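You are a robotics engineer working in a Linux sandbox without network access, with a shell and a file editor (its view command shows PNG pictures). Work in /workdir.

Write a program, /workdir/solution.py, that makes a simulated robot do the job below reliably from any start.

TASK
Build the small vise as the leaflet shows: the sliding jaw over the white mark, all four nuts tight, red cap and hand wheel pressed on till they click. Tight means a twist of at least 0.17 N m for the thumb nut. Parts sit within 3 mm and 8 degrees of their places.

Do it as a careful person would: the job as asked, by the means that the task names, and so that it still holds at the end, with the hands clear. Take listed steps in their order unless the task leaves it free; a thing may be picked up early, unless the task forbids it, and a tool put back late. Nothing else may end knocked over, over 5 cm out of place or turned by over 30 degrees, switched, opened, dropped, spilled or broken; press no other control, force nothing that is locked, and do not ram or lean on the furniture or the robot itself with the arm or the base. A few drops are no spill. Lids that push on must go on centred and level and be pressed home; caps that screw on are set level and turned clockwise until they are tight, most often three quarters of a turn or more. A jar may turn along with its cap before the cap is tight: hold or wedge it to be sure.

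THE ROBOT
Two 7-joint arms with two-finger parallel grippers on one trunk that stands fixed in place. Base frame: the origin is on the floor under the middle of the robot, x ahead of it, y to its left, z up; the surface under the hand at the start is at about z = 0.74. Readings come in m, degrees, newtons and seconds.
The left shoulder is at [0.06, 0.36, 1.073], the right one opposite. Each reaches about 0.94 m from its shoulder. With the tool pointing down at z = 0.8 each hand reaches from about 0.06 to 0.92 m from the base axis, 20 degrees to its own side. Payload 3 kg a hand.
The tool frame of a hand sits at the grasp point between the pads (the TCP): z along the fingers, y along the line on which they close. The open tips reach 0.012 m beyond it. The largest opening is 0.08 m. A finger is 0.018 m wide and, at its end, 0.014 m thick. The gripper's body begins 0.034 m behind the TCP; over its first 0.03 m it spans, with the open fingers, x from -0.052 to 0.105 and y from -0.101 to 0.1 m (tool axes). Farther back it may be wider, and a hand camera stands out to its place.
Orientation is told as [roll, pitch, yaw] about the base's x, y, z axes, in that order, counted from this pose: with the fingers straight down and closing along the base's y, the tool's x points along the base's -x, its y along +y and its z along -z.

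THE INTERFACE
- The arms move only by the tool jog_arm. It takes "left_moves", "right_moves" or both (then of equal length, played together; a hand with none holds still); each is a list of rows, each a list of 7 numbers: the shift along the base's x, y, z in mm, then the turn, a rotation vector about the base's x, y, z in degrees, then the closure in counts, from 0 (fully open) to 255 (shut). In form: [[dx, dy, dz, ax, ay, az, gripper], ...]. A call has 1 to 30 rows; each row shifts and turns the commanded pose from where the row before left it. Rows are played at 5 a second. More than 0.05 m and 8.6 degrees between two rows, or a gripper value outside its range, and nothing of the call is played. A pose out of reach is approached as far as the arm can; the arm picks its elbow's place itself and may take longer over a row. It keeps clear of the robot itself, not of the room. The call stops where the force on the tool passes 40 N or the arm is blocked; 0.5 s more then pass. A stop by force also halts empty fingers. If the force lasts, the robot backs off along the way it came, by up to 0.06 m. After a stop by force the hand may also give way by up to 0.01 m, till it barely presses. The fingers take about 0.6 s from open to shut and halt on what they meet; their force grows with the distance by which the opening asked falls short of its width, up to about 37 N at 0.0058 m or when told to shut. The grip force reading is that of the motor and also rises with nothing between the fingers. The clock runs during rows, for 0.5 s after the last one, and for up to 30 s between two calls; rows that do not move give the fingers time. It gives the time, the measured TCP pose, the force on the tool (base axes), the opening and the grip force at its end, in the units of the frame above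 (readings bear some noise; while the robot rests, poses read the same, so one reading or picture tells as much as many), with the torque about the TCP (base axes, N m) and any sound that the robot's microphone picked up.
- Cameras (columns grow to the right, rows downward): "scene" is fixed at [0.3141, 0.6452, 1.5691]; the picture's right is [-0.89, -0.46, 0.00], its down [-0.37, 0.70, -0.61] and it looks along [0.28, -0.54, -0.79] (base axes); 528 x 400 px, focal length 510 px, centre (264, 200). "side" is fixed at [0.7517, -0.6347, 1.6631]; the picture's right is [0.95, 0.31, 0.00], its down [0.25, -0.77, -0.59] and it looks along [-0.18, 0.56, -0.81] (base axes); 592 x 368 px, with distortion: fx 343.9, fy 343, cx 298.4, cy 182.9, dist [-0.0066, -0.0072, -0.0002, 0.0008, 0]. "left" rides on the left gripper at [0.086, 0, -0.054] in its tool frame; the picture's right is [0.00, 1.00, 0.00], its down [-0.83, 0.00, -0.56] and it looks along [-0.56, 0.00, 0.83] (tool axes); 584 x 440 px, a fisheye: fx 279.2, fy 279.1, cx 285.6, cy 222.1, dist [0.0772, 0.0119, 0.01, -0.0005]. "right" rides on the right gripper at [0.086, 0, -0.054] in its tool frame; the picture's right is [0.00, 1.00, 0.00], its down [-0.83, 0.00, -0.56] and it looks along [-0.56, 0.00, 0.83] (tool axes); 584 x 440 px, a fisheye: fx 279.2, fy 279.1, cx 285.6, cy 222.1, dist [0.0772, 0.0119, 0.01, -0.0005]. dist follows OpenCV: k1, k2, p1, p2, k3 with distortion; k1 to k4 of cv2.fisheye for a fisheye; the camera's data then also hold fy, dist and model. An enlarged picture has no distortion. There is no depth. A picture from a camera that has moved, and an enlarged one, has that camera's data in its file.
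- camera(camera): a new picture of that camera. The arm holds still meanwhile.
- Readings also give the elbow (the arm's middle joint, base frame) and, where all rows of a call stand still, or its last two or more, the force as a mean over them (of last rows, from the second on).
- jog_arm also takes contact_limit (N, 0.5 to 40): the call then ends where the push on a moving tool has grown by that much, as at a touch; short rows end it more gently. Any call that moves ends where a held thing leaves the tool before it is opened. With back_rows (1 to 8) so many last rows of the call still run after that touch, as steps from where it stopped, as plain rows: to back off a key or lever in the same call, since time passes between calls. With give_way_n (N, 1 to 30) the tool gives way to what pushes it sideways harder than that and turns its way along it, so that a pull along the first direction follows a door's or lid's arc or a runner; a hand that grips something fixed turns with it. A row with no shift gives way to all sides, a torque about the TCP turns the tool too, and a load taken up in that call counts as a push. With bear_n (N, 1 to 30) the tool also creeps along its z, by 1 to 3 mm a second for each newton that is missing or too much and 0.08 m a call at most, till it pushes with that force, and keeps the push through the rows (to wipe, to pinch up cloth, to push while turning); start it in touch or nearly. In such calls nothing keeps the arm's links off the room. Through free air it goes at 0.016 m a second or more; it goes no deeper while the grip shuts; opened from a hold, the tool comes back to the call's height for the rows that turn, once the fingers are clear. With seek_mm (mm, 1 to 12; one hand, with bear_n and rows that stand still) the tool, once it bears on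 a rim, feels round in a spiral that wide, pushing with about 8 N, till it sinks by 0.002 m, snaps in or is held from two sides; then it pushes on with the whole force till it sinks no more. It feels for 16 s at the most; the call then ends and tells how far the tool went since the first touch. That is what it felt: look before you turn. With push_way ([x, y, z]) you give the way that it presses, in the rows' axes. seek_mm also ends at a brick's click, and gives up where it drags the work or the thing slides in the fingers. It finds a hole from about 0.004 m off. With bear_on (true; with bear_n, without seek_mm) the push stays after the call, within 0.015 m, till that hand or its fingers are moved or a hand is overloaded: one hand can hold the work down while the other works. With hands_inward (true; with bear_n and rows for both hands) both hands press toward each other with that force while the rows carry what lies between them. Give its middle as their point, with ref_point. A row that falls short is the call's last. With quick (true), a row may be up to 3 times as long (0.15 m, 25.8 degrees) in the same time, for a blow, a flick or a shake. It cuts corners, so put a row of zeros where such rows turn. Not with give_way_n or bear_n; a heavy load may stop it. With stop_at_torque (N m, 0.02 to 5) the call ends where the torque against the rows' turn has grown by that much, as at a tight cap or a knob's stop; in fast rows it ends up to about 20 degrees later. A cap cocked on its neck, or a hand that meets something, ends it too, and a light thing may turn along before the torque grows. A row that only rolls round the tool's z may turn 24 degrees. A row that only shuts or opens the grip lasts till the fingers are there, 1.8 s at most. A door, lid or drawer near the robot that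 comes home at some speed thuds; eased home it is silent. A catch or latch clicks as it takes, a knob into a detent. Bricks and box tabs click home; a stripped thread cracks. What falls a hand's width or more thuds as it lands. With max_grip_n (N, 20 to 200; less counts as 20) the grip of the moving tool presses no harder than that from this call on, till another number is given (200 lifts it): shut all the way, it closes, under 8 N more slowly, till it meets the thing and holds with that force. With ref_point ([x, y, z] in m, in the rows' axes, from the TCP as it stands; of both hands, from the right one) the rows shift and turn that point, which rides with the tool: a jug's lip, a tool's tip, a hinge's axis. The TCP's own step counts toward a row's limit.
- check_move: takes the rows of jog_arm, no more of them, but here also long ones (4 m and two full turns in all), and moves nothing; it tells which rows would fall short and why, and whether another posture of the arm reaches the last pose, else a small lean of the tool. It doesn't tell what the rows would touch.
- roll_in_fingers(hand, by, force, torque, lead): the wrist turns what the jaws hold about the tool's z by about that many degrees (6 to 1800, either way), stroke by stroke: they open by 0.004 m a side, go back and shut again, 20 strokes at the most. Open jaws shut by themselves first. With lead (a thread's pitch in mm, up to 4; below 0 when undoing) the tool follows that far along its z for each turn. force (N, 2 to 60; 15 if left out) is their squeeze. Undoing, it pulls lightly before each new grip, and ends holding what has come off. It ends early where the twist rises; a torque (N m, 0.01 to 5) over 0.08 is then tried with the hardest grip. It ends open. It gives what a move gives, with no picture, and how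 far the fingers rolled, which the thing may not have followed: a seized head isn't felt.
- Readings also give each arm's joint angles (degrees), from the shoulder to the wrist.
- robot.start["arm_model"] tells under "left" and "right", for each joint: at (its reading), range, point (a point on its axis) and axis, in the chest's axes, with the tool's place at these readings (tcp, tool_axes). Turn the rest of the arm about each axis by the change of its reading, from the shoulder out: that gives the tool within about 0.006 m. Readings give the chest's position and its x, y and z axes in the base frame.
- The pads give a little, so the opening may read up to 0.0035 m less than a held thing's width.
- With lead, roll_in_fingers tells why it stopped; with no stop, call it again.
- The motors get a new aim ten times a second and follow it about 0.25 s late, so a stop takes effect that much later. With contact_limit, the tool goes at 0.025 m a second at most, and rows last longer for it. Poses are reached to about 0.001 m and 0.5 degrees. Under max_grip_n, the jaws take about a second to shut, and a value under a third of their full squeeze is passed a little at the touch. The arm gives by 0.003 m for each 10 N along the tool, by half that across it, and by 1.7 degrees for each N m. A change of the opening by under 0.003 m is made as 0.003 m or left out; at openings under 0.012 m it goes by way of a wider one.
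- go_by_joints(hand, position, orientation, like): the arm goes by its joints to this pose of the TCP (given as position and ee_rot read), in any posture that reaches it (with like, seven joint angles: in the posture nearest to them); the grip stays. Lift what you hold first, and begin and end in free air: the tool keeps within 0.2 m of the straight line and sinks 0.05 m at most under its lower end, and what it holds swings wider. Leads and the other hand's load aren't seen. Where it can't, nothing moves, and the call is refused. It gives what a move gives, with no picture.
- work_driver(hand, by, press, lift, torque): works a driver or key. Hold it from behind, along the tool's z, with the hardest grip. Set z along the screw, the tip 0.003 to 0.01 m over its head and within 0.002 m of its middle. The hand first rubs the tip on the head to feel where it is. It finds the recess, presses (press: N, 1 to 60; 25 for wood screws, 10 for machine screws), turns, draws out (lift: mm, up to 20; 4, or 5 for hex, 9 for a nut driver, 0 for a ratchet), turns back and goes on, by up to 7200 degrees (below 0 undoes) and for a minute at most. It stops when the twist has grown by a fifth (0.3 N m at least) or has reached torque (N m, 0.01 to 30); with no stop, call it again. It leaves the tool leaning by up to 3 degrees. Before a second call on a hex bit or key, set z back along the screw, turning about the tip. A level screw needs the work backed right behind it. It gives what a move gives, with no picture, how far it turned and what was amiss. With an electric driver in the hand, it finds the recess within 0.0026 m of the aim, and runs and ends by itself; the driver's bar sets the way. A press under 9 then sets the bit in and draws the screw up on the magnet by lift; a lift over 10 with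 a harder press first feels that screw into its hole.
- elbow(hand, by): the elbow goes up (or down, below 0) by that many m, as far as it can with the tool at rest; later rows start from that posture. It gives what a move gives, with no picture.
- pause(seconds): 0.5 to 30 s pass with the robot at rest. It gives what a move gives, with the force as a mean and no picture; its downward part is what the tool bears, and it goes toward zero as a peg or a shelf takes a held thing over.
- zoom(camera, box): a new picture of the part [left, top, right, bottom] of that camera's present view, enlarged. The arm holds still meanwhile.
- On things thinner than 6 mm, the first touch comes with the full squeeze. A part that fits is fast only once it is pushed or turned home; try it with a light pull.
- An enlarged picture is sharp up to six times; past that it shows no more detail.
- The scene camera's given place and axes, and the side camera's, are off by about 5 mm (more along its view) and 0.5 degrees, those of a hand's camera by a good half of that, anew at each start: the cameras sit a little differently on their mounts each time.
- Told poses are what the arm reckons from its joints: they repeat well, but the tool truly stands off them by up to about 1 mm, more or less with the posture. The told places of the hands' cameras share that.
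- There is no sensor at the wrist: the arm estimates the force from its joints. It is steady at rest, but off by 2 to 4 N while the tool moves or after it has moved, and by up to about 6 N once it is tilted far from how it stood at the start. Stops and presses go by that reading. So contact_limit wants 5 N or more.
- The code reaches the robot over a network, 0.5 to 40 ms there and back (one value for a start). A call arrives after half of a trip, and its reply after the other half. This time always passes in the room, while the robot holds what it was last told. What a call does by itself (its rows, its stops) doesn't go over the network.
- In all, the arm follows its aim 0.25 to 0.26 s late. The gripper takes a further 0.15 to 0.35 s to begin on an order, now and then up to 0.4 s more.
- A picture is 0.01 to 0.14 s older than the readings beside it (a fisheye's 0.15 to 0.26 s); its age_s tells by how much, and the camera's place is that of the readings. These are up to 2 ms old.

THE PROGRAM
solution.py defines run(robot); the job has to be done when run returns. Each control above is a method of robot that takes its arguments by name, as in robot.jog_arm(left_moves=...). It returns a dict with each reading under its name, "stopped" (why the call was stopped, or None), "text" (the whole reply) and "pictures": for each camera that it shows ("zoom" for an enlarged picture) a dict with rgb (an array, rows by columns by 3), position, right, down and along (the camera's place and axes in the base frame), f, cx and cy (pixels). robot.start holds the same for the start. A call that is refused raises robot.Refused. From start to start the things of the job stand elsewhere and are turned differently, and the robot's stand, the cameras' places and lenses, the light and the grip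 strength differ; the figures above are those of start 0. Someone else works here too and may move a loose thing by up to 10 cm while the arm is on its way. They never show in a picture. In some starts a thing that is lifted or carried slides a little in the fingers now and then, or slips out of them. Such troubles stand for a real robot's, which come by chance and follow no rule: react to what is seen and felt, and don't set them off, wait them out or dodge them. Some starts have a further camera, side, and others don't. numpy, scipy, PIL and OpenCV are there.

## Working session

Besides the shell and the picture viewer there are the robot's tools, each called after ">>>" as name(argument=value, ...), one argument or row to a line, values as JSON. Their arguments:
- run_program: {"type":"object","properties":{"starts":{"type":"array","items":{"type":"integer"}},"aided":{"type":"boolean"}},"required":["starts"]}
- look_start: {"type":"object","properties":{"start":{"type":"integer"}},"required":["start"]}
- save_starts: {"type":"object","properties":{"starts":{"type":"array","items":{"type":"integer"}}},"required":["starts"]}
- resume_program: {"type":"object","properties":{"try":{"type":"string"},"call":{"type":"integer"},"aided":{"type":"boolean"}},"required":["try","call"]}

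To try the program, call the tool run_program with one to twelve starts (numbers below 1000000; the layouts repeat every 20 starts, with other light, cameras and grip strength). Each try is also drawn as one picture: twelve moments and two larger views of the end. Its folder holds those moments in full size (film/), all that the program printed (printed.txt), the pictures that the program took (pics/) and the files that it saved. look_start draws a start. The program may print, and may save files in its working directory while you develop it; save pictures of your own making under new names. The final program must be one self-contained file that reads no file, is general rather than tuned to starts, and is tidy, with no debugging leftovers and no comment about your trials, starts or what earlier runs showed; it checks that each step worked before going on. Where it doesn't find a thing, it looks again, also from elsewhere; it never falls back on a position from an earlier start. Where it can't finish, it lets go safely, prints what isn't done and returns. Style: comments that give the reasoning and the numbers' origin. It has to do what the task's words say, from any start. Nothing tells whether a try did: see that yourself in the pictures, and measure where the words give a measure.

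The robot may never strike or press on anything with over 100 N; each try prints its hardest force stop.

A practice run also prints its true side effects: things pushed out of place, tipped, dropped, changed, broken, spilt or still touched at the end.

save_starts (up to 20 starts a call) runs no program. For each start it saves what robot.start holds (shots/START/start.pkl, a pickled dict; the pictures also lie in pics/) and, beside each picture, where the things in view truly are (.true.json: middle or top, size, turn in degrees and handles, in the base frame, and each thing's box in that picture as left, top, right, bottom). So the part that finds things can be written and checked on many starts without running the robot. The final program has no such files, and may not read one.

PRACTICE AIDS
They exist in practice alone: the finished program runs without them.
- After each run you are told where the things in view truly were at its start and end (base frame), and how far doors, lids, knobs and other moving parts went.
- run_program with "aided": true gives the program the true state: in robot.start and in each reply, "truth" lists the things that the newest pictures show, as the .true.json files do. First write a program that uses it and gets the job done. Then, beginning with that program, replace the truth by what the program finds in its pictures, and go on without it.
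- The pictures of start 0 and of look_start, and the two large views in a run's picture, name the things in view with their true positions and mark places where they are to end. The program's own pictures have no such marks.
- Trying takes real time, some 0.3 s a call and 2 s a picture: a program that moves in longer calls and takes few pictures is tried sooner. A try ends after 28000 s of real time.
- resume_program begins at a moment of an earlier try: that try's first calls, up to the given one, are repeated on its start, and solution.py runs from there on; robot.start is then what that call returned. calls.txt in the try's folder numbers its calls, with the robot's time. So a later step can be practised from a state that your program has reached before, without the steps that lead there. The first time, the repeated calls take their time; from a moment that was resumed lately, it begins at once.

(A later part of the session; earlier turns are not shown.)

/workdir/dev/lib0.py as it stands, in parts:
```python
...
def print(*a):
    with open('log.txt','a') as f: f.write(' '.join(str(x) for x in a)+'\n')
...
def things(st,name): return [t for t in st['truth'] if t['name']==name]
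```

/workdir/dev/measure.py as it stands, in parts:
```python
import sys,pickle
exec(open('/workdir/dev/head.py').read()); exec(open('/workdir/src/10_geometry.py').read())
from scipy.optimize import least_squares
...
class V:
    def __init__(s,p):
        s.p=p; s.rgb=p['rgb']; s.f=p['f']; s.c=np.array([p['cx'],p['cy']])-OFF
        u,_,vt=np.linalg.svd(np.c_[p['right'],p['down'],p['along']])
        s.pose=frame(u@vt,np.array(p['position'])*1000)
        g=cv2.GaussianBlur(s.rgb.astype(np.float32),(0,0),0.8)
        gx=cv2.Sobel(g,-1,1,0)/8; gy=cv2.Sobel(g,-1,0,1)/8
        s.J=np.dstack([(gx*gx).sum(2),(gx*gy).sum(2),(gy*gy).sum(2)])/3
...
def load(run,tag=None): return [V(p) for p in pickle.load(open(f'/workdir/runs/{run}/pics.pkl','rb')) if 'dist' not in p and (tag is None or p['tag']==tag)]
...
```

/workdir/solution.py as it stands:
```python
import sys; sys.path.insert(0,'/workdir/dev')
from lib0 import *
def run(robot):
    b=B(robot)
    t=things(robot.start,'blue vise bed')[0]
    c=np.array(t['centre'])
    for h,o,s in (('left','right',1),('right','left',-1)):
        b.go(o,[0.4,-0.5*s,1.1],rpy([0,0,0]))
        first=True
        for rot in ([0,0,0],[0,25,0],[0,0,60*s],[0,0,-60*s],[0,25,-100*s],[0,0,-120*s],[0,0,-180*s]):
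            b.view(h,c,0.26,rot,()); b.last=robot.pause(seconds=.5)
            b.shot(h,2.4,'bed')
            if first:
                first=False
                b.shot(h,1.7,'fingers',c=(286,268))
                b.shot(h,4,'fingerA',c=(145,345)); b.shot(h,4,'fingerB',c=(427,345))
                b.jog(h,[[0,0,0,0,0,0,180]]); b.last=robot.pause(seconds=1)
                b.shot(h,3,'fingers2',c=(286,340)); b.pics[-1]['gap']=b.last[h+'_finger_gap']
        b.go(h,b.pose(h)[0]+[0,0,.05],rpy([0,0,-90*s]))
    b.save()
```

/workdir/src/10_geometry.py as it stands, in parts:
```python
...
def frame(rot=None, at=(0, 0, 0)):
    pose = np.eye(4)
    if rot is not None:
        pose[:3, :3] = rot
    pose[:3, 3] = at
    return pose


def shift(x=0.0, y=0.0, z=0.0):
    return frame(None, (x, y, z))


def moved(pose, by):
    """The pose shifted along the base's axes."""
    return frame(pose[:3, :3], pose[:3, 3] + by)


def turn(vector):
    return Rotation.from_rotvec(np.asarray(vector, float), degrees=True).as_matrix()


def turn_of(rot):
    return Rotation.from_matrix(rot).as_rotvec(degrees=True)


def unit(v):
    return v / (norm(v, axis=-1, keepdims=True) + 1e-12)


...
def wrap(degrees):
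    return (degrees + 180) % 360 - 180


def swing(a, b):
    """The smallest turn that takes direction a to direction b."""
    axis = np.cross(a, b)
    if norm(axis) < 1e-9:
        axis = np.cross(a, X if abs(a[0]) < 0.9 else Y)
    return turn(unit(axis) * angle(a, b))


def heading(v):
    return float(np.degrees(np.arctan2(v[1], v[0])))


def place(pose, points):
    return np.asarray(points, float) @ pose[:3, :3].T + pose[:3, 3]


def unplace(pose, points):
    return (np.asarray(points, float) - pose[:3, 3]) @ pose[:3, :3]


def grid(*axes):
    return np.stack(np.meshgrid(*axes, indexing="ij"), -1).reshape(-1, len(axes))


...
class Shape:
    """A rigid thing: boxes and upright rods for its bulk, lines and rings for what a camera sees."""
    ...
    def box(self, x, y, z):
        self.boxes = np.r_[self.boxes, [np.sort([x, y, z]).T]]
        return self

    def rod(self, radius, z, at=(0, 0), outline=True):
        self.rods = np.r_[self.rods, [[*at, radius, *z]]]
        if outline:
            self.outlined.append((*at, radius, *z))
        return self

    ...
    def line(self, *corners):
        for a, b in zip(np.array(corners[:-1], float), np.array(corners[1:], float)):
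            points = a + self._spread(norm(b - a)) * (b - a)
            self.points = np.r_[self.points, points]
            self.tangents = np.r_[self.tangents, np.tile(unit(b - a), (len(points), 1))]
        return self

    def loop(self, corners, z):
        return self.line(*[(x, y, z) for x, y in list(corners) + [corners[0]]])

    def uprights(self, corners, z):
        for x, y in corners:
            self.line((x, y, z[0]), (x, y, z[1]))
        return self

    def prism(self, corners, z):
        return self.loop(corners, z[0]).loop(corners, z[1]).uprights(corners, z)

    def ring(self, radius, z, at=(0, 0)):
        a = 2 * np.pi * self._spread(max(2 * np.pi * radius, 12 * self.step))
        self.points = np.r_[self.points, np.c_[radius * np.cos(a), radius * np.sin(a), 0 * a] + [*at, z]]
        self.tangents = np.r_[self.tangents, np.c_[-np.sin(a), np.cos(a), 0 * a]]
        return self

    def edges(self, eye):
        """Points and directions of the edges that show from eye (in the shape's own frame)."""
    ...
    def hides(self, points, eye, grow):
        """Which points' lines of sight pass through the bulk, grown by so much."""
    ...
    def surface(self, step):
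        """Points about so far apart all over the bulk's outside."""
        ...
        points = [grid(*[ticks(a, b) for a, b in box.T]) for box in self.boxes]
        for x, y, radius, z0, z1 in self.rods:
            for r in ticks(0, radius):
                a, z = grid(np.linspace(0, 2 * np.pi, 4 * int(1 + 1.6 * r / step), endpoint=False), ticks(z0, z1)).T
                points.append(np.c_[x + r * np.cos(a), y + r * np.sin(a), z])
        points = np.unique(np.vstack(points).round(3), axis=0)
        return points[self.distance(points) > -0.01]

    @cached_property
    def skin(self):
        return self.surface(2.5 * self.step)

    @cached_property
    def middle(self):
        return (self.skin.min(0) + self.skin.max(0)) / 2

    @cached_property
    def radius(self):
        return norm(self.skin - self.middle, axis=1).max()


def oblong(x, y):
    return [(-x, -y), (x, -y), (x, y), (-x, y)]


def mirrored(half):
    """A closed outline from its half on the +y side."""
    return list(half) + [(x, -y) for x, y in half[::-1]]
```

View /workdir/pics/m.png

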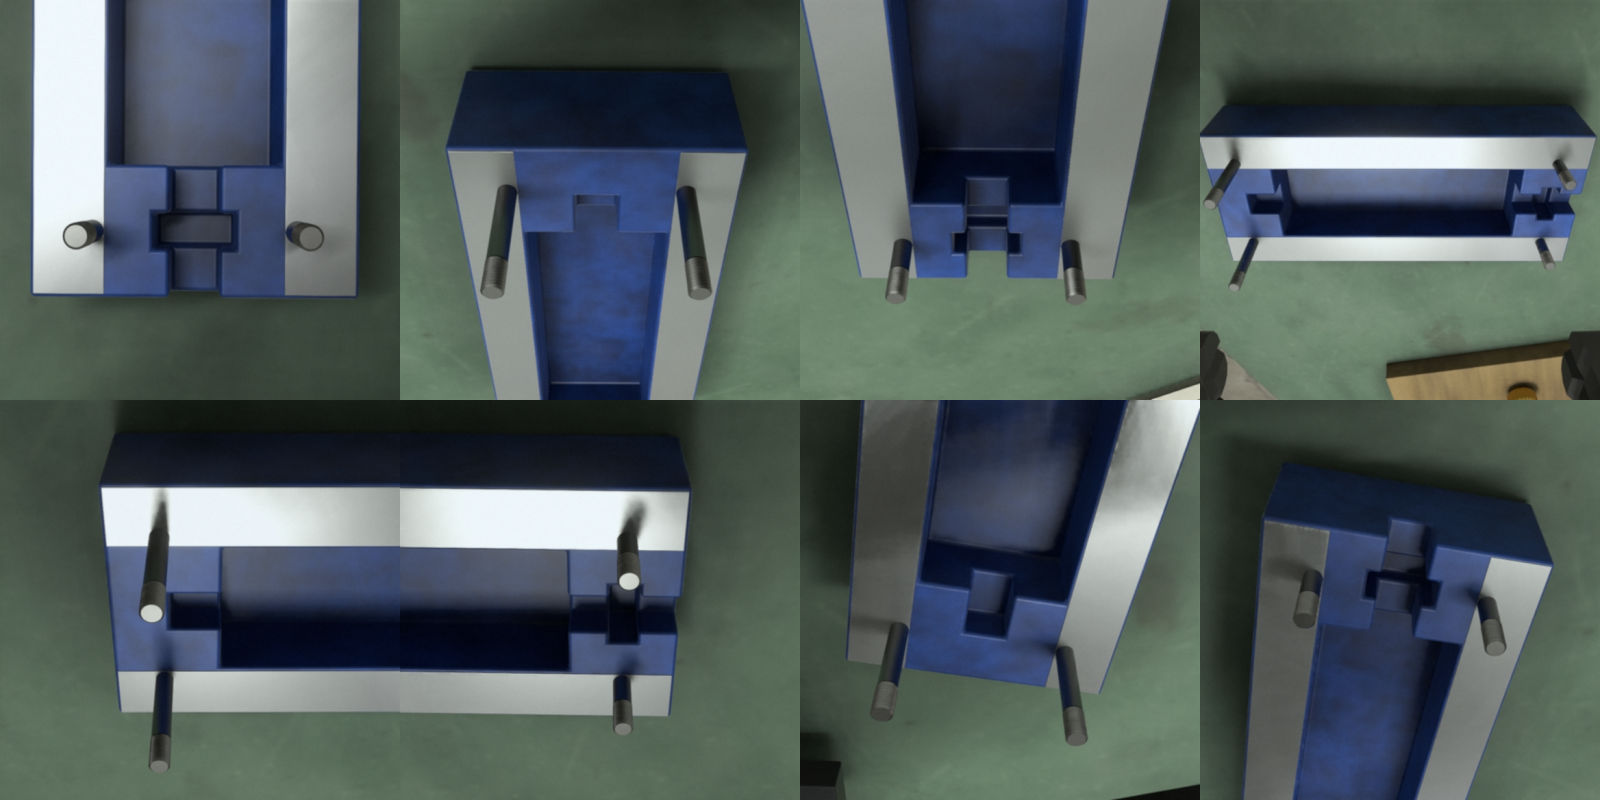

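```bash
cd /workdir && cat > src/00_head.py <<'E'
"""Builds the small vise in the order of its leaflet.

Every thing is found by fitting a model of its edges to pictures of the hand cameras.
"""
from dataclasses import dataclass, field
from functools import cached_property, lru_cache

import cv2
import numpy as np
from numpy.linalg import inv, norm
from scipy.spatial.transform import Rotation
E
cat > src/20_shapes.py <<'E'
# ---------------------------------------------------------------------------------------------
# The things' shapes. Their sizes were measured in close-up pictures, to about 0.2 mm.
# ---------------------------------------------------------------------------------------------

TABLE = 740.0        # the top's height, as the task tells it
BOARD = 16.0         # the boards' thickness
WAYS = 42.0          # the bed's top above the table
STUD_X, STUD_Y = 84.0, 26.0
SEAT = 23.0          # the floor of the spindle's two seats


def bed_shape():
    """Origin under its middle, x towards the short studs."""
    top, floor = 41.3, 12.2
    s = Shape(3.0).box((-100, 100), (-42, 42), (0, floor)).box((-100, -82.5), (-42, 42), (0, top))
    s.box((-100, -66.4), (-42, 42), (0, SEAT)).box((67.1, 100), (-42, 42), (0, SEAT))
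    s.loop(oblong(100, 41.8), 1.5).uprights(oblong(100, 41.8), (1.5, top))
    for k in (-1, 1):
        s.box((-100, 100), (22 * k, 42 * k), (0, top)).box((67.1, 100), (11.3 * k, 42 * k), (0, top))
        for x in ((-100, -66.4), (67.1, 78.6), (88.7, 100)):
            s.box(x, (7.1 * k, 42 * k), (0, top))
        s.loop([(-99.8, 23.1 * k), (99.8, 23.1 * k), (99.8, 41.2 * k), (-99.8, 41.2 * k)], WAYS)
        for rim in ([(-100, 23), (-100, 0)], [(-66.4, 22), (-66.4, 7.1), (-82.5, 7.1), (-82.5, 0)],
                    [(67.1, 22), (67.1, 7.1), (78.6, 7.1), (78.6, 11.3), (88.7, 11.3), (88.7, 7.1),
                     (100, 7.1), (100, 23)]):
            s.line(*[(x, y * k, top) for x, y in rim])
        for x, tip in ((-STUD_X, 79), (STUD_X, 63)):
            s.rod(2.9, (top, tip - 0.6), (x, STUD_Y * k)).ring(2.5, tip, (x, STUD_Y * k))
    return s


def spindle_shape():
    """Origin in the collar, z towards the stub."""
    s = Shape(2.5).rod(6, (-163, -147)).rod(6, (-147, -19)).rod(6, (-19, 29))
    s.rod(10, (-4, 4)).rod(3.9, (29, 47.5))
    for radius, z in ((6, -163), (6, -147), (6, -19), (10, -4), (10, 4), (6, 29), (3.9, 47.5)):
        s.ring(radius, z)
    return s


def jaw_shape(back, front, holes, bore):
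    """Origin under the holes, x towards the T-slot, which is 8 deep behind lips of 3."""
    s = Shape(2.5).box((back, front - 8), (-40, 40), (0, 30)).box((back, front), (-40, 40), (0, 6))
    corners = mirrored([(back, 40), (front, 40)])
    s.loop(corners, 0).uprights(corners, (0, 30))
    s.loop(mirrored([(back, 40), (front, 40), (front, 23.7), (front - 3, 23.7), (front - 3, 28.6),
                     (front - 8, 28.6)]), 30)
    s.line((front, -23.7, 30), (front, -23.7, 6), (front, 23.7, 6), (front, 23.7, 30))
    for k in (-1, 1):
        s.box((back, front), (28.6 * k, 40 * k), (0, 30)).box((front - 3, front), (23.7 * k, 40 * k), (0, 30))
    for y in holes:
        s.ring(bore, 30, (0, y)).ring(bore, 0, (0, y))
    return s


def keep_shape():
    s = Shape(2.5).box((-16, 16), (-40, 40), (0, 14)).prism(oblong(15.9, 40), (0, 14))
    for y in (-STUD_Y, STUD_Y):
        s.ring(3.8, 14, (0, y)).ring(3.8, 0, (0, y))
    return s


def saddle_shape():
    """Origin under the post, its slot along x."""
    s = Shape(2.0).box((-13, 13), (-21.5, 21.5), (25.5, 32.4)).box((-11.8, 11.8), (-20.3, 20.3), (25.5, 33.6))
    s.rod(6, (33.6, 64.5)).ring(6, 33.6).ring(6, 64.5).ring(4.5, 66)
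    s.loop(oblong(13, 21.5), 32.4).loop(oblong(11.8, 20.3), 33.6)
    for k in (-1, 1):
        s.box((-13, 13), (6.4 * k, 21.5 * k), (0, 32.4)).line((-13, 21.5 * k, 0.8), (13, 21.5 * k, 0.8))
        s.line(*[(13 * k, y, z) for y, z in ((-21.5, 32.4), (-21.5, 0.8), (-6.4, 0.8), (-6.4, 25.5),
                                             (6.4, 25.5), (6.4, 0.8), (21.5, 0.8), (21.5, 32.4))])
    return s


def face_shape():
    """Origin under the back of the flange, x towards the side that grips."""
    s = Shape(2.0).box((0, 3.5), (-28, 28), (0, 24)).box((0, 11.9), (-23, 23), (0, 24))
    return s.prism(mirrored([(0, 28), (3.5, 28), (3.5, 23), (11.9, 23)]), (0, 24))


def nut_shape():
    """Origin under the hub."""
    s = Shape(1.5).rod(12, (5, 15)).rod(7.4, (0, 5))
    for radius, z in ((12, 15), (12, 5), (7.4, 5), (7.4, 0), (4.05, 15), (4.05, 0)):
        s.ring(radius, z)
    return s


def cap_shape():
    """Origin in its mouth."""
    s = Shape(1.5).rod(11, (0, 12)).rod(9, (0, 14), outline=False)
    return s.ring(11, 0).ring(11, 12).ring(9, 14).ring(6.5, 0)


def wheel_shape():
    """Origin in the mouth of the hub."""
    s = Shape(2.5).rod(26.7, (13.5, 24.5)).rod(25.2, (12, 26), outline=False).rod(9.5, (0, 12))
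    for radius, z in ((26.7, 13.5), (26.7, 24.5), (25.2, 12), (25.2, 26), (9.5, 0), (9.5, 12), (5, 0), (9, 26)):
        s.ring(radius, z)
    return s


def board_shape(x, y):
    return Shape(5.0).box((-x, x), (-y, y), (0, BOARD)).prism(oblong(x, y), (0, BOARD))


@lru_cache(maxsize=None)
def hand_shape(gap, whole=True):
    """The hand in its tool frame, from the task's figures and side views of it.

    Less than whole, it is just what the hand's own camera sees."""
    s = Shape(4.0).box((-20, 20), (-102, 102), (-100, -34))
    for k in (-1, 1):
        for width, thick, z in ((9.2, 14.5, (-7, 12)), (10, 19, (-15, -7)), (10.5, 23, (-23, -15)),
                                (10.5, 27, (-34, -23))):
            s.box((-width, width), (k * gap / 2, k * (gap / 2 + thick)), z)
    if whole:
        s.box((-52, -20), (-17, 17), (-100, -47)).box((66, 106), (-22, 22), (-100, -47))
        s.box((-32, 90), (-32, 32), (-125, -70)).box((-45, 45), (-90, 90), (-170, -100))
        s.rod(95, (-300, -170))
    return s


def finger_edges(gap):
    """The lines of the fingers and of the hand's body that show well in its camera."""
    s = Shape(1.0).line((18, -45, -36.1), (18, 45, -36.1))
    for a, b in (((9.55, 1.5, 8.67), (9.71, 13.0, 8.75)), ((9.55, 9.46, 7.5), (9.67, 9.41, -6.0)),
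                 ((8.5, 8.05, -6.83), (-6.0, 7.99, -6.91)), ((-7.07, 7.3, -6.97), (-6.98, 1.0, -6.83)),
                 ((9.33, 14.44, 7.0), (9.6, 14.39, -6.0)), ((9.77, 14.0, -6.88), (9.9, 10.0, -6.97)),
                 ((-8.32, 8.86, -8.32), (-9.49, 16.43, -21.38))):
        for k in (-1, 1):
            s.line(*[(x, k * (y + gap / 2), z) for x, y, z in (a, b)])
    return s
E
cat > src/30_vision.py <<'E'
# ---------------------------------------------------------------------------------------------
# Seeing: a shape's edges are projected into pictures and drawn onto the edges that show there.
# ---------------------------------------------------------------------------------------------

BINS = 8             # directions in which edges are told apart while searching


def sample(image, uv, how=cv2.INTER_LINEAR):
    """The image's values at pixel places of any shape; zero outside."""
    flat = np.float32(uv).reshape(-1, 2)
    flat = np.r_[flat, np.zeros((-len(flat) % 512 or 512, 2), np.float32)].reshape(-1, 512, 2)
    values = cv2.remap(image, flat, None, how).reshape(-1, *image.shape[2:])
    return values[:uv.size // 2].reshape(*uv.shape[:-1], *image.shape[2:])


class View:
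    """An enlarged (so undistorted) picture. mount corrects the camera's told place."""

    def __init__(self, picture, mount, tool, gap, grey):
        self.rgb, self.f, self.grey = picture["rgb"], picture["f"], grey
        self.centre = np.array([picture["cx"], picture["cy"]]) - 0.5    # told from the pixels' corners
        u, _, v = np.linalg.svd(np.c_[picture["right"], picture["down"], picture["along"]])
        self.pose = frame(u @ v, 1000 * np.array(picture["position"])) @ mount
        self.eye, self.tool, self.gap = self.pose[:3, 3], tool, gap

    def project(self, points):
        local = unplace(self.pose, points)
        return local[..., :2] / np.maximum(local[..., 2:], 1) * self.f + self.centre

    def scale(self, point):
        """Pixels per mm at that point."""
        return self.f / max(unplace(self.pose, point)[2], 30)

    @cached_property
    def free(self):
        """Where the picture shows something other than the camera's own hand."""
        mask = np.zeros(self.rgb.shape[:2], np.uint8)
        mask[3:-3, 3:-3] = 1
        for low, high in hand_shape(round(self.gap), False).boxes if self.tool is not None else ():
            corners = grid(*np.c_[low - 0.5, high + 0.5])
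            cv2.fillConvexPoly(mask, cv2.convexHull(np.int32(self.project(place(self.tool, corners)))), 0)
        return mask

    def shows(self, points, others=()):
        """Which points are in the picture and not behind the hand or one of the other things."""
        shown = sample(self.free, self.project(points), cv2.INTER_NEAREST) > 0
        if shown.any():
            middle = points[shown].mean(0)
            spread = norm(points[shown] - middle, axis=1).max()
            for thing in others:
                if norm(np.cross(thing.middle - middle, unit(self.eye - middle))) < spread + thing.shape.radius:
                    shown &= ~thing.shape.hides(unplace(thing.pose, points), unplace(thing.pose, self.eye), -1.0)
        return shown

    @cached_property
    def tensor(self):
        """Products of the colour gradients, in units of the faintest edge that counts."""
        smooth = cv2.GaussianBlur(np.float32(self.rgb), (0, 0), 0.9)
        dx, dy = cv2.Sobel(smooth, -1, 1, 0) / 8, cv2.Sobel(smooth, -1, 0, 1) / 8
        tensor = np.dstack([(dx * dx).mean(2), (dx * dy).mean(2), (dy * dy).mean(2)])
        grain = np.sqrt(np.percentile(tensor[..., 0] + tensor[..., 2], 30))
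        return tensor / (0.6 + 1.6 * grain) ** 2

    @staticmethod
    def _across(tensor, nx, ny):
        """The strength of edges with that normal; edges that run another way count as none."""
        across = tensor[..., 0] * nx ** 2 + 2 * tensor[..., 1] * nx * ny + tensor[..., 2] * ny ** 2
        return np.sqrt(np.maximum(across, 0)), across > 0.85 * (tensor[..., 0] + tensor[..., 2])

    def nearest_edges(self, uv, normals, reach):
        """For each place, how far along its normal the likeliest edge lies, and how clear it is (0 to 1)."""
        steps = np.arange(-int(reach) - 2, int(reach) + 3)
        tensor = sample(self.tensor, uv[:, None] + normals[:, None] * steps[:, None], cv2.INTER_CUBIC)
        strength, parallel = self._across(tensor, normals[:, :1], normals[:, 1:])
        before, here, after = strength[:, :-2], strength[:, 1:-1], strength[:, 2:]
        peaks = (here > before) & (here >= after) & (here > 1) & parallel[:, 1:-1]
        offsets = steps[1:-1] + peaks * 0.5 * (before - after) / np.minimum(before - 2 * here + after, -1e-6)
        odds = peaks * np.sqrt(np.minimum(here, 12)) * np.exp(-0.5 * (offsets / (0.6 * reach)) ** 2)
        best = np.arange(len(uv)), odds.argmax(1)
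        return offsets[best], (odds[best] > 0.05) * np.clip(here[best] / 3, 0, 1)

    def edge_maps(self, slack):
        """For each of the BINS normals, how near (within slack pixels) a clear edge is."""
        slack = int(np.clip(round(slack), 1, 14))
        maps = self.__dict__.setdefault("maps", {})
        if slack not in maps:
            disc = cv2.getStructuringElement(cv2.MORPH_ELLIPSE, (slack | 1, slack | 1))
            layers = []
            for a in np.arange(BINS) * np.pi / BINS:
                strength, parallel = self._across(self.tensor, np.float32(np.cos(a)), np.float32(np.sin(a)))
                layer = cv2.dilate(np.clip((strength - 1) / 4, 0, 1) * parallel * self.free, disc)
                layers.append(np.uint8(255 * cv2.GaussianBlur(layer, (0, 0), 0.4 * slack)))
            if len(maps) > 1:
                maps.clear()
            maps[slack] = np.array(layers)
        return maps[slack]

    def outline(self, shape, pose, others=()):
        """The shape's edges that show: points in its own frame, and their normals in the picture."""
        points, tangents = shape.edges(unplace(pose, self.eye))
        shown = self.shows(place(pose, points), others)
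        points, tangents = points[shown], tangents[shown]
        along = unit(self.project(place(pose, points + 0.1 * tangents)) - self.project(place(pose, points)))
        return points, along[:, ::-1] * (-1, 1)


def fit(shape, pose, views, others=(), reach=4.0, slack=(10, 10, 10, 15, 15, 15), pivot=None):
    """Draws the shape from pose onto edges up to reach mm off. Gives the pose and the share that matches.

    slack is how far it is expected to shift and turn along and about the axes of pivot. Each of several
    views may also be shifted a little, since their places are only known to about 0.2 degrees."""
    pivot = frame(None, place(pose, shape.middle)) if pivot is None else pivot
    inner = inv(pivot) @ pose
    spread = np.r_[slack, np.repeat([view.f * (0.003 if len(views) > 1 else 1e-6) for view in views], 2)]
    state = np.zeros(len(spread))

    def posed(x):
        return pivot @ frame(turn(x[3:6]), x[:3]) @ inner

    def matches(share):
        """For every edge point: how its pixel moves with the state, its miss, its clarity, the reach."""
        now = posed(state)
        nudged = [posed(state + 0.01 * step) for step in np.eye(len(state))[:6]]
        for k, view in enumerate(views):
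            points, normals = view.outline(shape, now, others)
            pixels = max(1.5, share * reach * view.scale(pivot[:3, 3]))
            uv = view.project(place(now, points))
            slopes = np.zeros((len(points), len(state)))
            slopes[:, :6] = np.array([np.sum((view.project(place(p, points)) - uv) * normals, 1) for p in nudged]).T / 0.01
            slopes[:, 6 + 2 * k:8 + 2 * k] = normals
            misses, clear = view.nearest_edges(uv + state[6 + 2 * k:8 + 2 * k], normals, pixels)
            yield slopes, misses, clear, np.full(len(points), pixels)

    for share in (1, 0.7, 0.45, 0.3, 0.18, 0.1, 0):
        slopes, misses, clear, pixels = (np.concatenate(column) for column in zip(*matches(share)))
        step = np.zeros(len(state))
        for tolerance in (0.8, 0.4, 0.25):                   # reweighted, so that stray edges drop out
            weights = clear / (1 + ((misses - slopes @ step) / (tolerance * pixels)) ** 2) / (1 + 0.6 * pixels) ** 2
            step = np.linalg.solve(slopes.T @ (slopes * weights[:, None]) + np.diag(spread ** -2.0),
                                   slopes.T @ (weights * misses) - state / spread ** 2)
        state += step
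    _, misses, clear, _ = (np.concatenate(column) for column in zip(*matches(0)))
    return posed(state), float(np.sum(clear * np.exp(-0.5 * (misses / 0.9) ** 2)) / (len(misses) + 8))


def search(shape, poses, views, shifts, slack, others=(), count=3):
    """Tries each of the poses at each of the shifts. Gives the few that lie best on edges within slack mm."""
    middle = place(poses[0], shape.middle)
    scores, totals = np.zeros((len(poses), len(shifts))), np.full(len(poses), 10.0)
    for view in views:
        maps = view.edge_maps(slack * view.scale(middle))
        size = np.array(maps.shape[:0:-1])
        moves = np.int32(np.round(view.project(middle + shifts) - view.project(middle)))
        for k, pose in enumerate(poses):
            points, normals = view.outline(shape, pose, others)
            every = len(points) // 70 + 1
            uv, normals = np.int32(np.round(view.project(place(pose, points[::every])))), normals[::every]
            bins = np.int32(np.round(np.arctan2(normals[:, 1], normals[:, 0]) / np.pi * BINS)) % BINS
            u, v = (np.clip(uv[:, i, None] + moves[:, i], 0, size[i] - 1) for i in (0, 1))
            scores[k] += every * maps[bins[:, None], v, u].sum(0) / 255
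            totals[k] += every * len(uv)
    scores /= totals[:, None]
    best = []
    for flat in np.argsort(-scores, axis=None)[:3000]:
        pose = moved(poses[flat // len(shifts)], shifts[flat % len(shifts)])
        if all(np.abs(place(pose, shape.corners) - place(other, shape.corners)).max() > 2.5 * slack for other in best):
            best.append(pose)
            if len(best) == count:
                break
    return best
E
cat >> src/10_geometry.py <<'E'
E
python - <<'E'
s=open('/workdir/src/10_geometry.py').read()
s=s.replace('''    @cached_property
    def radius(self):''','''    @cached_property
    def corners(self):
        return grid(*np.c_[self.skin.min(0), self.skin.max(0)])

    @cached_property
    def radius(self):''')
open('/workdir/src/10_geometry.py','w').write(s)
E
cat > src/40_arm.py <<'E'
# ---------------------------------------------------------------------------------------------
# The arms.
# ---------------------------------------------------------------------------------------------

DOWN = np.diag([-1.0, 1.0, -1.0])      # the tool's axes at roll, pitch and yaw 0
CAMERA = frame(turn(-34.17 * Y) @ turn(90 * Z), (86, 0, -54))     # in the tool frame, as the task tells it
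OPEN = 80.0


def tool_down(at, yaw):
    return frame(turn(yaw * Z) @ DOWN, at)


class Arm:
    """One arm with its gripper and camera. Rows count from the commanded pose, so that is kept as aim."""

    def __init__(self, robot, side):
        self.robot, self.side, self.sign = robot, side, 1 if side == "left" else -1
        self.shoulder = np.array([60, 360 * self.sign, 0]) + 1000 * np.array(robot.start["chest position"])
        self.lens = robot.start["pictures"][side]
        self.mount, self.grey = np.eye(4), np.ones(3)
        self.read(robot.start)
        self.aim, self.opening, self.settled = self.pose, self.gap, True

    def read(self, reply):
        def value(name):
            return np.array(reply[f"{self.side}_{name}"], float)

        rot = Rotation.from_euler("xyz", value("ee_rot"), degrees=True).as_matrix() @ DOWN
        self.pose = frame(rot, 1000 * value("position"))
        self.gap, self.force, self.torque = 1000 * float(value("finger_gap")), value("wrist_force"), value("wrist_torque")
        self.stopped, self.text = reply.get("stopped"), reply.get("text", "")

    # --- poses and paths ---

    def _split(self, pose):
        """A pose as place, lean, yaw and the last joint's angle, which follows the yaw from the arm's plane."""
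        lean = swing(-Z, pose[:3, 2])
        plane = heading(pose[:3, 3] - self.shoulder)
        wrist = wrap(self.sign * (heading((lean.T @ pose[:3, :3] @ DOWN)[:, 0]) - plane) + 45) - 45
        return np.r_[pose[:3, 3], turn_of(lean), plane + self.sign * wrist], wrist

    def strain(self, pose):
        """Under 1 where the pose is likely in reach: the wrist's distance and the last joint (-209 to 119)."""
        wrist = place(pose, (0, 0, -207)) - self.shoulder
        return max(abs(norm(wrist) - 520) / 275, abs(self._split(pose)[1] + 45) / 152)

    def path(self, start, goals, step=40.0):
        """Poses for rows from start through the goals. The hand turns the way that its last joint allows."""
        poses = []
        for goal in goals:
            a, b = self._split(start)[0], self._split(goal)[0]
            turning = norm(b[3:6] - a[3:6]) + abs(b[6] - a[6])
            count = int(np.ceil(max(norm(b[:3] - a[:3]) / step, turning / min(8.3, step), 1e-6)))
            for s in a + np.arange(1, count + 1)[:, None] / count * (b - a):
                poses.append(frame(turn(s[3:6]) @ turn(s[6] * Z) @ DOWN, s[:3]))
            start = goal
        return poses

    def _rows(self, poses):
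        grip = float(np.clip(255 * (1 - self.opening / OPEN), 0, 255))
        return [[*(b[:3, 3] - a[:3, 3]).tolist(), *turn_of(b[:3, :3] @ a[:3, :3].T).tolist(), grip]
                for a, b in zip([self.aim] + poses, poses)]

    def check(self, goals):
        poses = self.path(self.aim, goals, 100)
        poses = poses[len(poses) - 1::-(len(poses) // 30 + 1)][::-1]
        return self.robot.check_move(**{f"{self.side}_moves": self._rows(poses)})

    # --- moving ---

    def play(self, poses, **options):
        """Plays rows through the poses. False if the robot stopped them."""
        for k in range(0, len(poses), 30):
            self.read(self.robot.jog_arm(**{f"{self.side}_moves": self._rows(poses[k:k + 30])}, **options))
            self.settled = False
            self.aim = poses[k:k + 30][-1]
            if self.stopped or "bear_n" in options:
                self.aim = self.pose
            if self.stopped:
                return False
        return True

    def go(self, *goals, step=40.0, **options):
        return self.play(self.path(self.aim, goals, step), **options)

    def rest(self):
        """The arm lags by 0.25 s and a picture by as much again."""
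        if not self.settled:
            self.read(self.robot.pause(seconds=0.5))
            self.settled = True

    def grip(self, opening, **options):
        self.opening = opening
        self.play([self.aim], **options)

    # --- looking ---

    def look(self, points):
        """An enlarged picture of the part of the fisheye's view that holds these points."""
        self.rest()
        local = unplace(self.pose @ CAMERA @ self.mount, points)
        theta = np.arccos(unit(local)[:, 2:])
        bent = theta * np.polyval([*self.lens["dist"][::-1], 1], theta ** 2)
        size = np.array(self.lens["rgb"].shape[1::-1])
        uv = np.clip(unit(local[:, :2]) * bent * self.lens["f"] + (self.lens["cx"], self.lens["cy"]), 0, size)
        half = np.maximum(np.ptp(uv, axis=0) / 2, size[0] / 12)       # it is sharp up to six times
        middle = np.clip((uv.min(0) + uv.max(0)) / 2, half, size - half)
        reply = self.robot.zoom(camera=self.side, box=[int(v) for v in np.r_[middle - half, middle + half]])
        return View(reply["pictures"]["zoom"], self.mount, self.pose, self.gap, self.grey)

    def calibrate(self):
        """Finds how the camera truly sits (some mm and 0.3 degrees off) from where it sees the fingers."""
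        lines = finger_edges(self.gap)
        view = self.look(place(self.pose, grid((-15, 15), (-50, 50), (-20, 15))))
        view.tool = None
        lens = self.pose @ CAMERA
        shifts = grid(*[np.arange(-9, 10, 1.5)] * 3)
        fits = [fit(lines, pose, [view], reach=2, slack=(4, 4, 4, 0.4, 0.4, 0.4), pivot=lens)
                for pose in search(lines, [self.pose], [view], shifts, 1.5, count=5)]
        pose, share = max(fits, key=lambda found: found[1])
        self.mount = self.mount @ inv(view.pose) @ self.pose @ inv(pose) @ view.pose
        return share
E
cat > build.py <<'E'
import glob,sys
# usage: build.py [extra dev file appended]
parts=[open(f).read().strip('\n') for f in sorted(glob.glob('/workdir/src/*.py'))]
open('/workdir/dev/core.py','w').write('\n\n\n'.join(parts)+'\n')
parts+=[open(f).read() for f in sys.argv[1:]]
open('/workdir/solution.py','w').write('\n\n\n'.join(parts)+'\n')
E
python - <<'E'
s=open('/workdir/src/20_shapes.py').read()
s=s.replace('''    s = Shape(1.0).line((18, -45, -36.1), (18, 45, -36.1))
''','''    s = Shape(1.0).box((-5, 5), (-5, 5), (20, 30)).line((18, -45, -36.1), (18, 45, -36.1))
''') if False else s
open('/workdir/src/20_shapes.py','w').write(s)
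s=open('/workdir/src/10_geometry.py').read()
s=s.replace('''        return self.surface(2.5 * self.step)
''','''        return self.surface(2 * self.step) if len(self.boxes) + len(self.rods) else self.points
''')
open('/workdir/src/10_geometry.py','w').write(s)
E
python build.py; cat > dev/t1.py <<'E'
exec(open('/workdir/dev/core.py').read())
import pickle,time
np.set_printoptions(precision=2,suppress=True,linewidth=200)
M=pickle.load(open('/tmp/mounts.pkl','rb'))
st=pickle.load(open('/workdir/shots/0/start.pkl','rb')); print(st.keys(), st['pictures']['left'].keys()); print(CAMERA)
for run in ('010_start4','010_start10','010_start12'):
  for p in pickle.load(open(f'/workdir/runs/{run}/pics.pkl','rb')):
    if p['tag']!='fingers': continue
    t=time.time()
    a=Arm.__new__(Arm); a.gap=80; a.mount=np.eye(4); a.pose=frame(p['tcp'][1],p['tcp'][0]*1000); v=View(p,a.mount,a.pose,80,None)
    print('told-nominal',(inv(a.pose@CAMERA)@v.pose)[:3,3],turn_of((inv(a.pose@CAMERA)@v.pose)[:3,:3]))
    a.look=lambda pts:v
    sh=a.calibrate(); print(run,p['hand'],round(sh,2),a.mount[:3,3],turn_of(a.mount[:3,:3]),M[run,p['hand']][0],round(time.time()-t,2))
E
python dev/t1.py
```

```text
dict_keys(['stopped', 'text', 'time', 'left_position', 'left_ee_rot', 'left_wrist_force', 'left_wrist_torque', 'left_finger_gap', 'left_grasp_force', 'left_joint angles', 'left_elbow', 'right_position', 'right_ee_rot', 'right_wrist_force', 'right_wrist_torque', 'right_finger_gap', 'right_grasp_force', 'right_joint angles', 'right_elbow', 'chest position', 'chest axes', 'pictures', 'arm_model']) dict_keys(['position', 'right', 'down', 'along', 'f', 'cx', 'cy', 'fy', 'dist', 'model', 'age_s', 'rgb'])
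[[  0.    -0.83  -0.56  86.  ]
 [  1.     0.     0.     0.  ]
 [  0.    -0.56   0.83 -54.  ]
 [  0.     0.     0.     1.  ]]
told-nominal [ 0.15 -1.75 -0.1 ] [-0.03  0.05 -0.05]
010_start4 left 0.81 [-2.43  2.17  6.26] [ 0.25  0.13 -0.02] [-3.02  0.15  6.49 -0.07  0.32 -0.14] 0.09
told-nominal [ 0.4  -0.13 -0.69] [-0.02  0.04 -0.02]
010_start4 right 0.83 [-4.17  0.63  1.45] [0.08 0.11 0.11] [-2.61  0.46  0.83  0.08 -0.13  0.49] 0.09
told-nominal [-1.   -0.66 -0.09] [-0.05 -0.08 -0.14]
010_start10 left 0.83 [ 1.35  2.28 -0.22] [ 0.27  0.08 -0.11] [ 0.17  1.98 -0.65  0.28  0.05 -0.46] 0.09
told-nominal [-0.2  -0.49 -0.7 ] [-0.03 -0.13 -0.07]
010_start10 right 0.79 [-1.41 -0.16 -0.9 ] [-0.14 -0.04 -0.08] [-1.45 -0.54 -1.62 -0.15 -0.28 -0.28] 0.09
told-nominal [-0.25  0.18  0.43] [-0.    0.03  0.06]
010_start12 left 0.83 [-1.   -3.25 -1.2 ] [ 0.12 -0.01  0.19] [-1.15 -3.63 -0.11 -0.02  0.03  0.33] 0.09
told-nominal [-0.15  0.11 -0.17] [-0.09  0.04  0.03]
010_start12 right 0.81 [-0.25  1.18  2.94] [ 0.32 -0.13 -0.19] [-0.01  1.46  2.6   0.17 -0.18 -0.01] 0.08
```

```bash
cd /workdir && cat > /tmp/a.py <<'E'
exec(open('/workdir/dev/core.py').read())
import pickle
np.set_printoptions(precision=2,suppress=True,linewidth=200)
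for run in ('010_start4','010_start10'):
  for p in pickle.load(open(f'/workdir/runs/{run}/pics.pkl','rb')):
    if p['tag'] not in('bed','fingers2'): continue
    T=frame(p['tcp'][1],p['tcp'][0]*1000); v=View(p,np.eye(4),T,80,None); t=v.pose@inv(CAMERA)
    print(run,p['hand'],p['tag'],T[:3,3],t[:3,3]-T[:3,3],turn_of(t[:3,:3]@T[:3,:3].T),p['position'],p['along'])
E
python /tmp/a.py | cut -c1-210
```

```text
010_start4 left bed [411.4 -30.5 940.8] [-1.47  0.27 -0.85] [ 0.01 -0.03  0.07] [ 0.32 -0.03  0.99] [ 0.56 -0.   -0.83]
010_start4 left fingers2 [411.4 -30.5 940.8] [-1.37  0.28 -0.85] [ 0.02 -0.03  0.07] [ 0.32 -0.03  0.99] [ 0.56  0.   -0.83]
010_start4 left bed [486.3 -30.  949.9] [-0.82 -0.16 -0.64] [ 0.02 -0.04  0.03] [ 0.43 -0.03  1.03] [ 0.16  0.   -0.99]
010_start4 left bed [441.7 -82.3 939.9] [-1.13 -0.05 -0.58] [0.07 0.03 0.08] [ 0.4  -0.16  0.99] [ 0.29  0.48 -0.83]
010_start4 left bed [441.8  22.6 940. ] [-0.87  0.12 -0.61] [ 0.05 -0.   -0.01] [0.4  0.1  0.99] [ 0.29 -0.48 -0.83]
010_start4 left bed [469.5 -43.1 950.3] [-0.94  0.   -0.75] [-0.    0.09  0.  ] [0.48 0.01 1.04] [-0.03 -0.15 -0.99]
010_start4 left bed [501.9  22.1 939.9] [-0.66  0.06 -0.64] [0.02 0.04 0.07] [0.54 0.1  0.99] [-0.28 -0.49 -0.83]
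010_start4 left bed [532.3 -30.1 940.2] [-0.74 -0.13 -0.58] [0.04 0.05 0.05] [ 0.62 -0.03  0.99] [-0.56 -0.   -0.83]
010_start4 right bed [412.  -31.3 940.8] [-0.48  0.47  0.53] [ 0.02 -0.02  0.04] [ 0.33 -0.03  1.  ] [ 0.56  0.   -0.83]
010_start4 right fingers2 [412.  -31.3 940.8] [-0.48  0.48  0.53] [ 0.01 -0.02  0.05] [ 0.33 -0.03  1.  ] [ 0.56  0.   -0.83]
010_start4 right bed [485.7 -30.  950.2] [-0.59  0.66  0.53] [ 0.   -0.02  0.07] [ 0.43 -0.03  1.04] [ 0.16  0.   -0.99]
010_start4 right bed [441.2  22.6 940.5] [-0.44  0.73  0.43] [ 0.05  0.01 -0.01] [0.4 0.1 1. ] [ 0.28 -0.48 -0.83]
010_start4 right bed [443.  -82.  940.8] [-0.23  0.33  0.53] [ 0.05 -0.01  0.08] [ 0.4  -0.16  0.99] [ 0.29  0.49 -0.82]
010_start4 right bed [469.6 -16.7 950.3] [-0.59  0.37  0.59] [0.07 0.03 0.03] [ 0.48 -0.07  1.04] [-0.03  0.16 -0.99]
010_start4 right bed [501.5 -82.  940.1] [-0.43  0.17  0.59] [ 0.07 -0.01  0.04] [ 0.54 -0.16  0.99] [-0.28  0.49 -0.83]
010_start4 right bed [532.4 -29.9 940.1] [-0.41  0.44  0.84] [0.08 0.02 0.06] [ 0.62 -0.03  0.99] [-0.56  0.   -0.83]
010_start10 left bed [474.8  29.7 939.4] [-0.56 -1.03 -0.23] [-0.14 -0.05  0.07] [0.39 0.03 0.99] [ 0.56 -0.   -0.83]
010_start10 left fingers2 [474.8  29.7 939.5] [-0.56 -1.02 -0.33] [-0.14 -0.05 -0.03] [0.39 0.03 0.99] [ 0.56 -0.   -0.83]
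010_start10 left bed [548.4  30.  950.4] [-0.55 -0.79 -0.14] [-0.1  -0.05  0.05] [0.49 0.03 1.04] [ 0.16 -0.   -0.99]
010_start10 left bed [505.9 -22.  940.7] [-0.52 -0.67 -0.32] [-0.08 -0.03 -0.01] [ 0.46 -0.1   0.99] [ 0.28  0.48 -0.83]
010_start10 left bed [504.   81.3 940.5] [-0.16 -0.37 -0.47] [-0.22 -0.06  0.08] [0.46 0.16 0.99] [ 0.28 -0.49 -0.83]
010_start10 left bed [533.4  17.6 951. ] [-0.34 -1.   -0.18] [-0.22 -0.01  0.05] [0.54 0.07 1.04] [-0.02 -0.16 -0.99]
010_start10 left bed [564.7  81.3 939.8] [-0.15 -0.41 -0.15] [-0.18  0.02  0.02] [0.61 0.16 0.99] [-0.28 -0.49 -0.83]
010_start10 left bed [595.1  30.1 939.9] [ 0.01 -0.87 -0.66] [-0.14 -0.01 -0.02] [0.68 0.03 0.99] [-0.56  0.   -0.83]
010_start10 right bed [476.5  29.6 940.7] [-0.77 -0.35  0.34] [-0.14 -0.03 -0.01] [0.39 0.03 0.99] [ 0.56 -0.   -0.83]
010_start10 right fingers2 [475.6  30.3 940.8] [-0.56 -0.28  0.17] [-0.15 -0.05 -0.03] [0.39 0.03 0.99] [ 0.56 -0.   -0.83]
010_start10 right bed [549.   29.5 949.9] [-0.3  -0.26  0.6 ] [-0.11 -0.09  0.04] [0.49 0.03 1.04] [ 0.16  0.   -0.99]
010_start10 right bed [505.1  81.9 940.3] [-0.47  0.05  0.61] [-0.22 -0.03  0.05] [0.46 0.16 0.99] [ 0.28 -0.49 -0.83]
010_start10 right bed [504.8 -22.  939.9] [-0.32 -0.36  0.29] [-0.06 -0.03  0.07] [ 0.46 -0.1   0.99] [ 0.28  0.49 -0.82]
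010_start10 right bed [532.5  43.3 950.8] [-0.35 -0.48  0.53] [-0.09 -0.02  0.06] [ 0.54 -0.01  1.04] [-0.03  0.15 -0.99]
010_start10 right bed [564.9 -21.7 939.8] [-0.38 -0.42  0.43] [-0.13  0.01  0.05] [ 0.61 -0.1   0.99] [-0.28  0.49 -0.83]
010_start10 right bed [595.2  30.1 939.4] [-0.16 -0.4   0.53] [-0.17  0.06 -0.01] [0.68 0.03 0.99] [-0.56 -0.   -0.83]
```

```bash
cd /workdir && python - <<'E'
s=open('src/30_vision.py').read()
a=s.index('class View:'); b=s.index('    def project(')
s=s[:a]+'''class View:
    """An enlarged (so undistorted) picture from a camera at pose, on a hand at tool with fingers gap apart."""

    def __init__(self, picture, pose, tool, gap, grey):
        self.rgb, self.f, self.grey = picture["rgb"], picture["f"], grey
        self.centre = np.array([picture["cx"], picture["cy"]]) - 0.5    # told from the pixels' corners
        self.pose, self.eye, self.tool, self.gap = pose, pose[:3, 3], tool, gap

'''+s[b:]
open('src/30_vision.py','w').write(s)
s=open('src/40_arm.py').read()
s=s.replace('self.mount, self.grey = np.eye(4), np.ones(3)','self.camera, self.grey = CAMERA, np.ones(3)')
s=s.replace('unplace(self.pose @ CAMERA @ self.mount, points)','unplace(self.pose @ self.camera, points)')
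s=s.replace('View(reply["pictures"]["zoom"], self.mount, self.pose, self.gap, self.grey)','View(reply["pictures"]["zoom"], self.pose @ self.camera, self.pose, self.gap, self.grey)')
s=s.replace('''        lens = self.pose @ CAMERA
''','').replace('slack=(4, 4, 4, 0.4, 0.4, 0.4), pivot=lens','slack=(4, 4, 4, 0.5, 0.5, 0.5), pivot=view.pose')
s=s.replace('self.mount = self.mount @ inv(view.pose) @ self.pose @ inv(pose) @ view.pose','self.camera = inv(pose) @ view.pose')
open('src/40_arm.py','w').write(s)
E
cat > dev/debug.py <<'E'
# ---- debug layer (never part of the final file) ----
import pickle as _pk, time as _tm
np.set_printoptions(precision=2,suppress=True,linewidth=200)
def log(*a):
    with open('log.txt','a') as f: f.write(' '.join(str(x) for x in a)+'\n')
def ps(T): return f"{T[:3,3]} r{turn_of(T[:3,:3])}"
def draw(view,items,name):
    im=view.rgb[:,:,::-1].copy()
    for (shape,pose,others),col in zip(items,[(0,0,255),(0,255,0),(255,0,255),(0,255,255)]*9):
        P,_=view.outline(shape,pose,others)
        for u in view.project(place(pose,P)): cv2.circle(im,(int(u[0]*16),int(u[1]*16)),14,col,-1,cv2.LINE_AA,4)
    cv2.imwrite(name,im)
class Spy:
    def __init__(s,r): s.r=r; s.start=r.start; s.Refused=r.Refused; s.n=0; s.truth=r.start.get('truth'); s.time=0
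    def __getattr__(s,k):
        f=getattr(s.r,k)
        def call(**a):
            s.n+=1; rep=f(**a); s.time=rep.get('time',s.time)
            if rep.get('truth'): s.truth=rep['truth']
            return rep
        return call
E
cat > dev/e1.py <<'E'
class Th:
    def __init__(s,shape,pose): s.shape=shape; s.pose=pose
    middle=property(lambda s: place(s.pose,s.shape.middle))
N=[0]
def shot(v,items,tag):
    N[0]+=1; draw(v,items,f'd{N[0]:02d}_{tag}.jpg')
def P(c,yaw,off=0): return frame(turn(yaw*Z),c)@shift(off)
def st(a,tag): log(tag,'n',a.robot.n,'pos',a.pose[:3,3],'err',a.pose[:3,3]-a.aim[:3,3],turn_of(a.pose[:3,:3]@a.aim[:3,:3].T),'F',a.force,'T',a.torque,'gap',round(a.gap,1),a.stopped or '')
def travel(a,goal,z=900):
    a.go(moved(a.aim,Z*max(0,z-a.aim[2,3])),moved(goal,Z*max(0,z-goal[2,3])),goal)
def pick(a,t,G,width,tag,spread=14):
    a.opening=min(80,width+spread)
    travel(a,t.pose@G@shift(z=-55))
    v=a.look(place(t.pose,t.shape.middle+(t.shape.corners-t.shape.middle)*1.1)+np.sign(place(t.pose,t.shape.corners)-t.middle)*8)
    f=[fit(t.shape,p,[v],reach=2.5,slack=(5,5,1.5,1,1,8)) for p in search(t.shape,[t.pose],[v],grid(np.arange(-6,7,1.5),np.arange(-6,7,1.5),[0]),2)]
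    pose,sc=max(f,key=lambda x:x[1]); log(tag,'seen',ps(inv(t.pose)@pose),round(sc,2)); t.pose=pose; shot(v,[(t.shape,t.pose,())],tag+'_pick')
    a.go(t.pose@G@shift(z=-25)); a.go(t.pose@G,step=8); a.rest(); st(a,'at grasp')
    a.grip(0); a.rest(); st(a,'gripped')
    a.go(moved(a.aim,Z*30),step=10); a.rest(); st(a,'lifted')
def align(a,t,G,bed,target,way,hover,tag,built=()):
    goal=bed.pose@target@G
    w=bed.pose[:3,:3]@way
    pts=np.r_[place(a.aim@inv(G),t.shape.corners),place(bed.pose@target,t.shape.corners),place(bed.pose@target,t.shape.middle+grid((-45,45),(-45,45),[0]))]
    v=a.look(pts); t.pose=a.pose@inv(G)
    bp,s1=fit(bed.shape,bed.pose,[v],[t,*built],reach=3,slack=(4,4,1,.3,.3,2))
    tp,s2=fit(t.shape,t.pose,[v],[],reach=3,slack=(3,.6,3,1.5,6,1.5),pivot=a.pose)
    log(tag,'bed moved',ps(inv(bed.pose)@bp),round(s1,2),'in hand',ps(inv(a.pose)@tp@G),round(s2,2),'rel',ps(inv(bp@target)@tp))
    bed.pose=bp; t.pose=tp; shot(v,[(bed.shape,bp,[t,*built]),(t.shape,tp,())],tag+'_align')
    return inv(tp)@a.pose
def put(a,t,G,bed,target,clear,tag,built,width,spread=6):
    travel(a,moved(bed.pose@target@G,Z*(clear+12)))
    G=align(a,t,G,bed,target,-Z,clear,tag,built)
    a.go(moved(bed.pose@target@G,Z*(clear+2)),step=4); a.rest(); st(a,'near')
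    G=align(a,t,G,bed,target,-Z,clear,tag,built)
    goal=bed.pose@target@G
    a.go(moved(a.aim,np.r_[(goal[:3,3]-a.pose[:3,3])[:2],-1]),step=1); a.rest(); st(a,'nudged'); log('  off',a.pose[:3,3]-goal[:3,3])
    a.go(moved(a.aim,Z*(goal[2,3]-8-a.aim[2,3])),step=2,contact_limit=8); a.rest(); st(a,'down'); log('  off',a.pose[:3,3]-goal[:3,3])
    if a.pose[2,3]-goal[2,3]>8:
        align(a,t,G,bed,target,-Z,clear,tag,built)
        a.play([a.aim]*5,bear_n=8,seek_mm=3); log(a.text[-500:]); st(a,'seek'); log('  off',a.pose[:3,3]-goal[:3,3])
        a.go(moved(a.aim,Z*(goal[2,3]-8-a.aim[2,3])),step=2,contact_limit=8); a.rest(); st(a,'down'); log('  off',a.pose[:3,3]-goal[:3,3])
    a.grip(width+spread); a.rest(); st(a,'open')
    a.go(moved(a.aim,Z*15),step=3); st(a,'up'); a.go(moved(a.aim,Z*30))
    t.pose=bed.pose@target
    a.grip(70)
    v=a.look(np.r_[place(t.pose,t.shape.corners),place(t.pose,t.shape.middle+grid((-50,50),(-50,50),[0]))])
    bp,s1=fit(bed.shape,bed.pose,[v],[t,*built],reach=3,slack=(4,4,1,.3,.3,2))
    f=[fit(t.shape,p,[v],[bed,*built],reach=2,slack=(4,4,4,2,2,2)) for p in search(t.shape,[t.pose],[v],grid([-1.5,0,1.5],[-1.5,0,1.5],np.arange(-9,10,1.)),1.5,[bed,*built])]
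    tp,s2=max(f,key=lambda x:x[1])
    log(tag,'placed',ps(inv(bp@target)@tp),round(s1,2),round(s2,2)); shot(v,[(bed.shape,bp,[t,*built]),(t.shape,tp,[bed,*built])],tag+'_done'); bed.pose=bp; t.pose=tp
def run(robot):
    r=Spy(robot); L,R=Arm(r,'left'),Arm(r,'right')
    for a in (L,R): log('cal',a.calibrate(),ps(inv(CAMERA)@a.camera))
    R.go(tool_down((380,-520,1100),0))
    bed=Th(bed_shape(),P((505,42,740),-25.4))
    sp=Th(spindle_shape(),frame(np.c_[X,Z,-Y],(534,251,770)))
    fixed=Th(jaw_shape(-16,26,(-26,26),3.6),P((345,414,756),6)); keep=Th(keep_shape(),P((363,201,756),162))
    sad=Th(saddle_shape(),P((633,287,740),-26))
    log(L.check([tool_down((500,300,900),0),tool_down((950,300,800),0)]))
    log(L.check([tool_down((500,300,900),0),tool_down((500,300,800),30)]))
    # spindle: own y up, own z to the stub
    G=frame(np.c_[-Z,X,-Y],(0,7,-55)); assert np.linalg.det(G[:3,:3])>0
    pick(L,sp,G,12,'spindle',20)
    put(L,sp,G,bed,frame(np.c_[Y,Z,X],(83.6,0,29)),24,'spindle',[],12,2.5)
    G=frame(turn(90*Z)@DOWN,(1,0,23))
    pick(L,fixed,G,34,'fixed',16)
    put(L,fixed,G,bed,shift(-84,0,42),37,'fixed',[sp],34,10)
    G=frame(turn(-90*Z)@DOWN,(0,0,14))
    pick(L,keep,G,32,'keep',16)
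    put(L,keep,G,bed,shift(84,0,42),21,'keep',[sp,fixed],32,10)
    L.go(moved(L.aim,Z*100)); L.go(tool_down((380,520,1100),0))
    _pk.dump(dict(bed=bed.pose,L=L.camera,R=R.camera),open('state.pkl','wb'))
E
python build.py dev/debug.py dev/e1.py; python -c "
import numpy as np
X,Y,Z=np.eye(3); print(np.linalg.det(np.c_[-Z,X,-Y]),np.linalg.det(np.c_[X,Z,-Y]),np.linalg.det(np.c_[Y,Z,X]))"
```

```text
1.0 1.0 1.0
```

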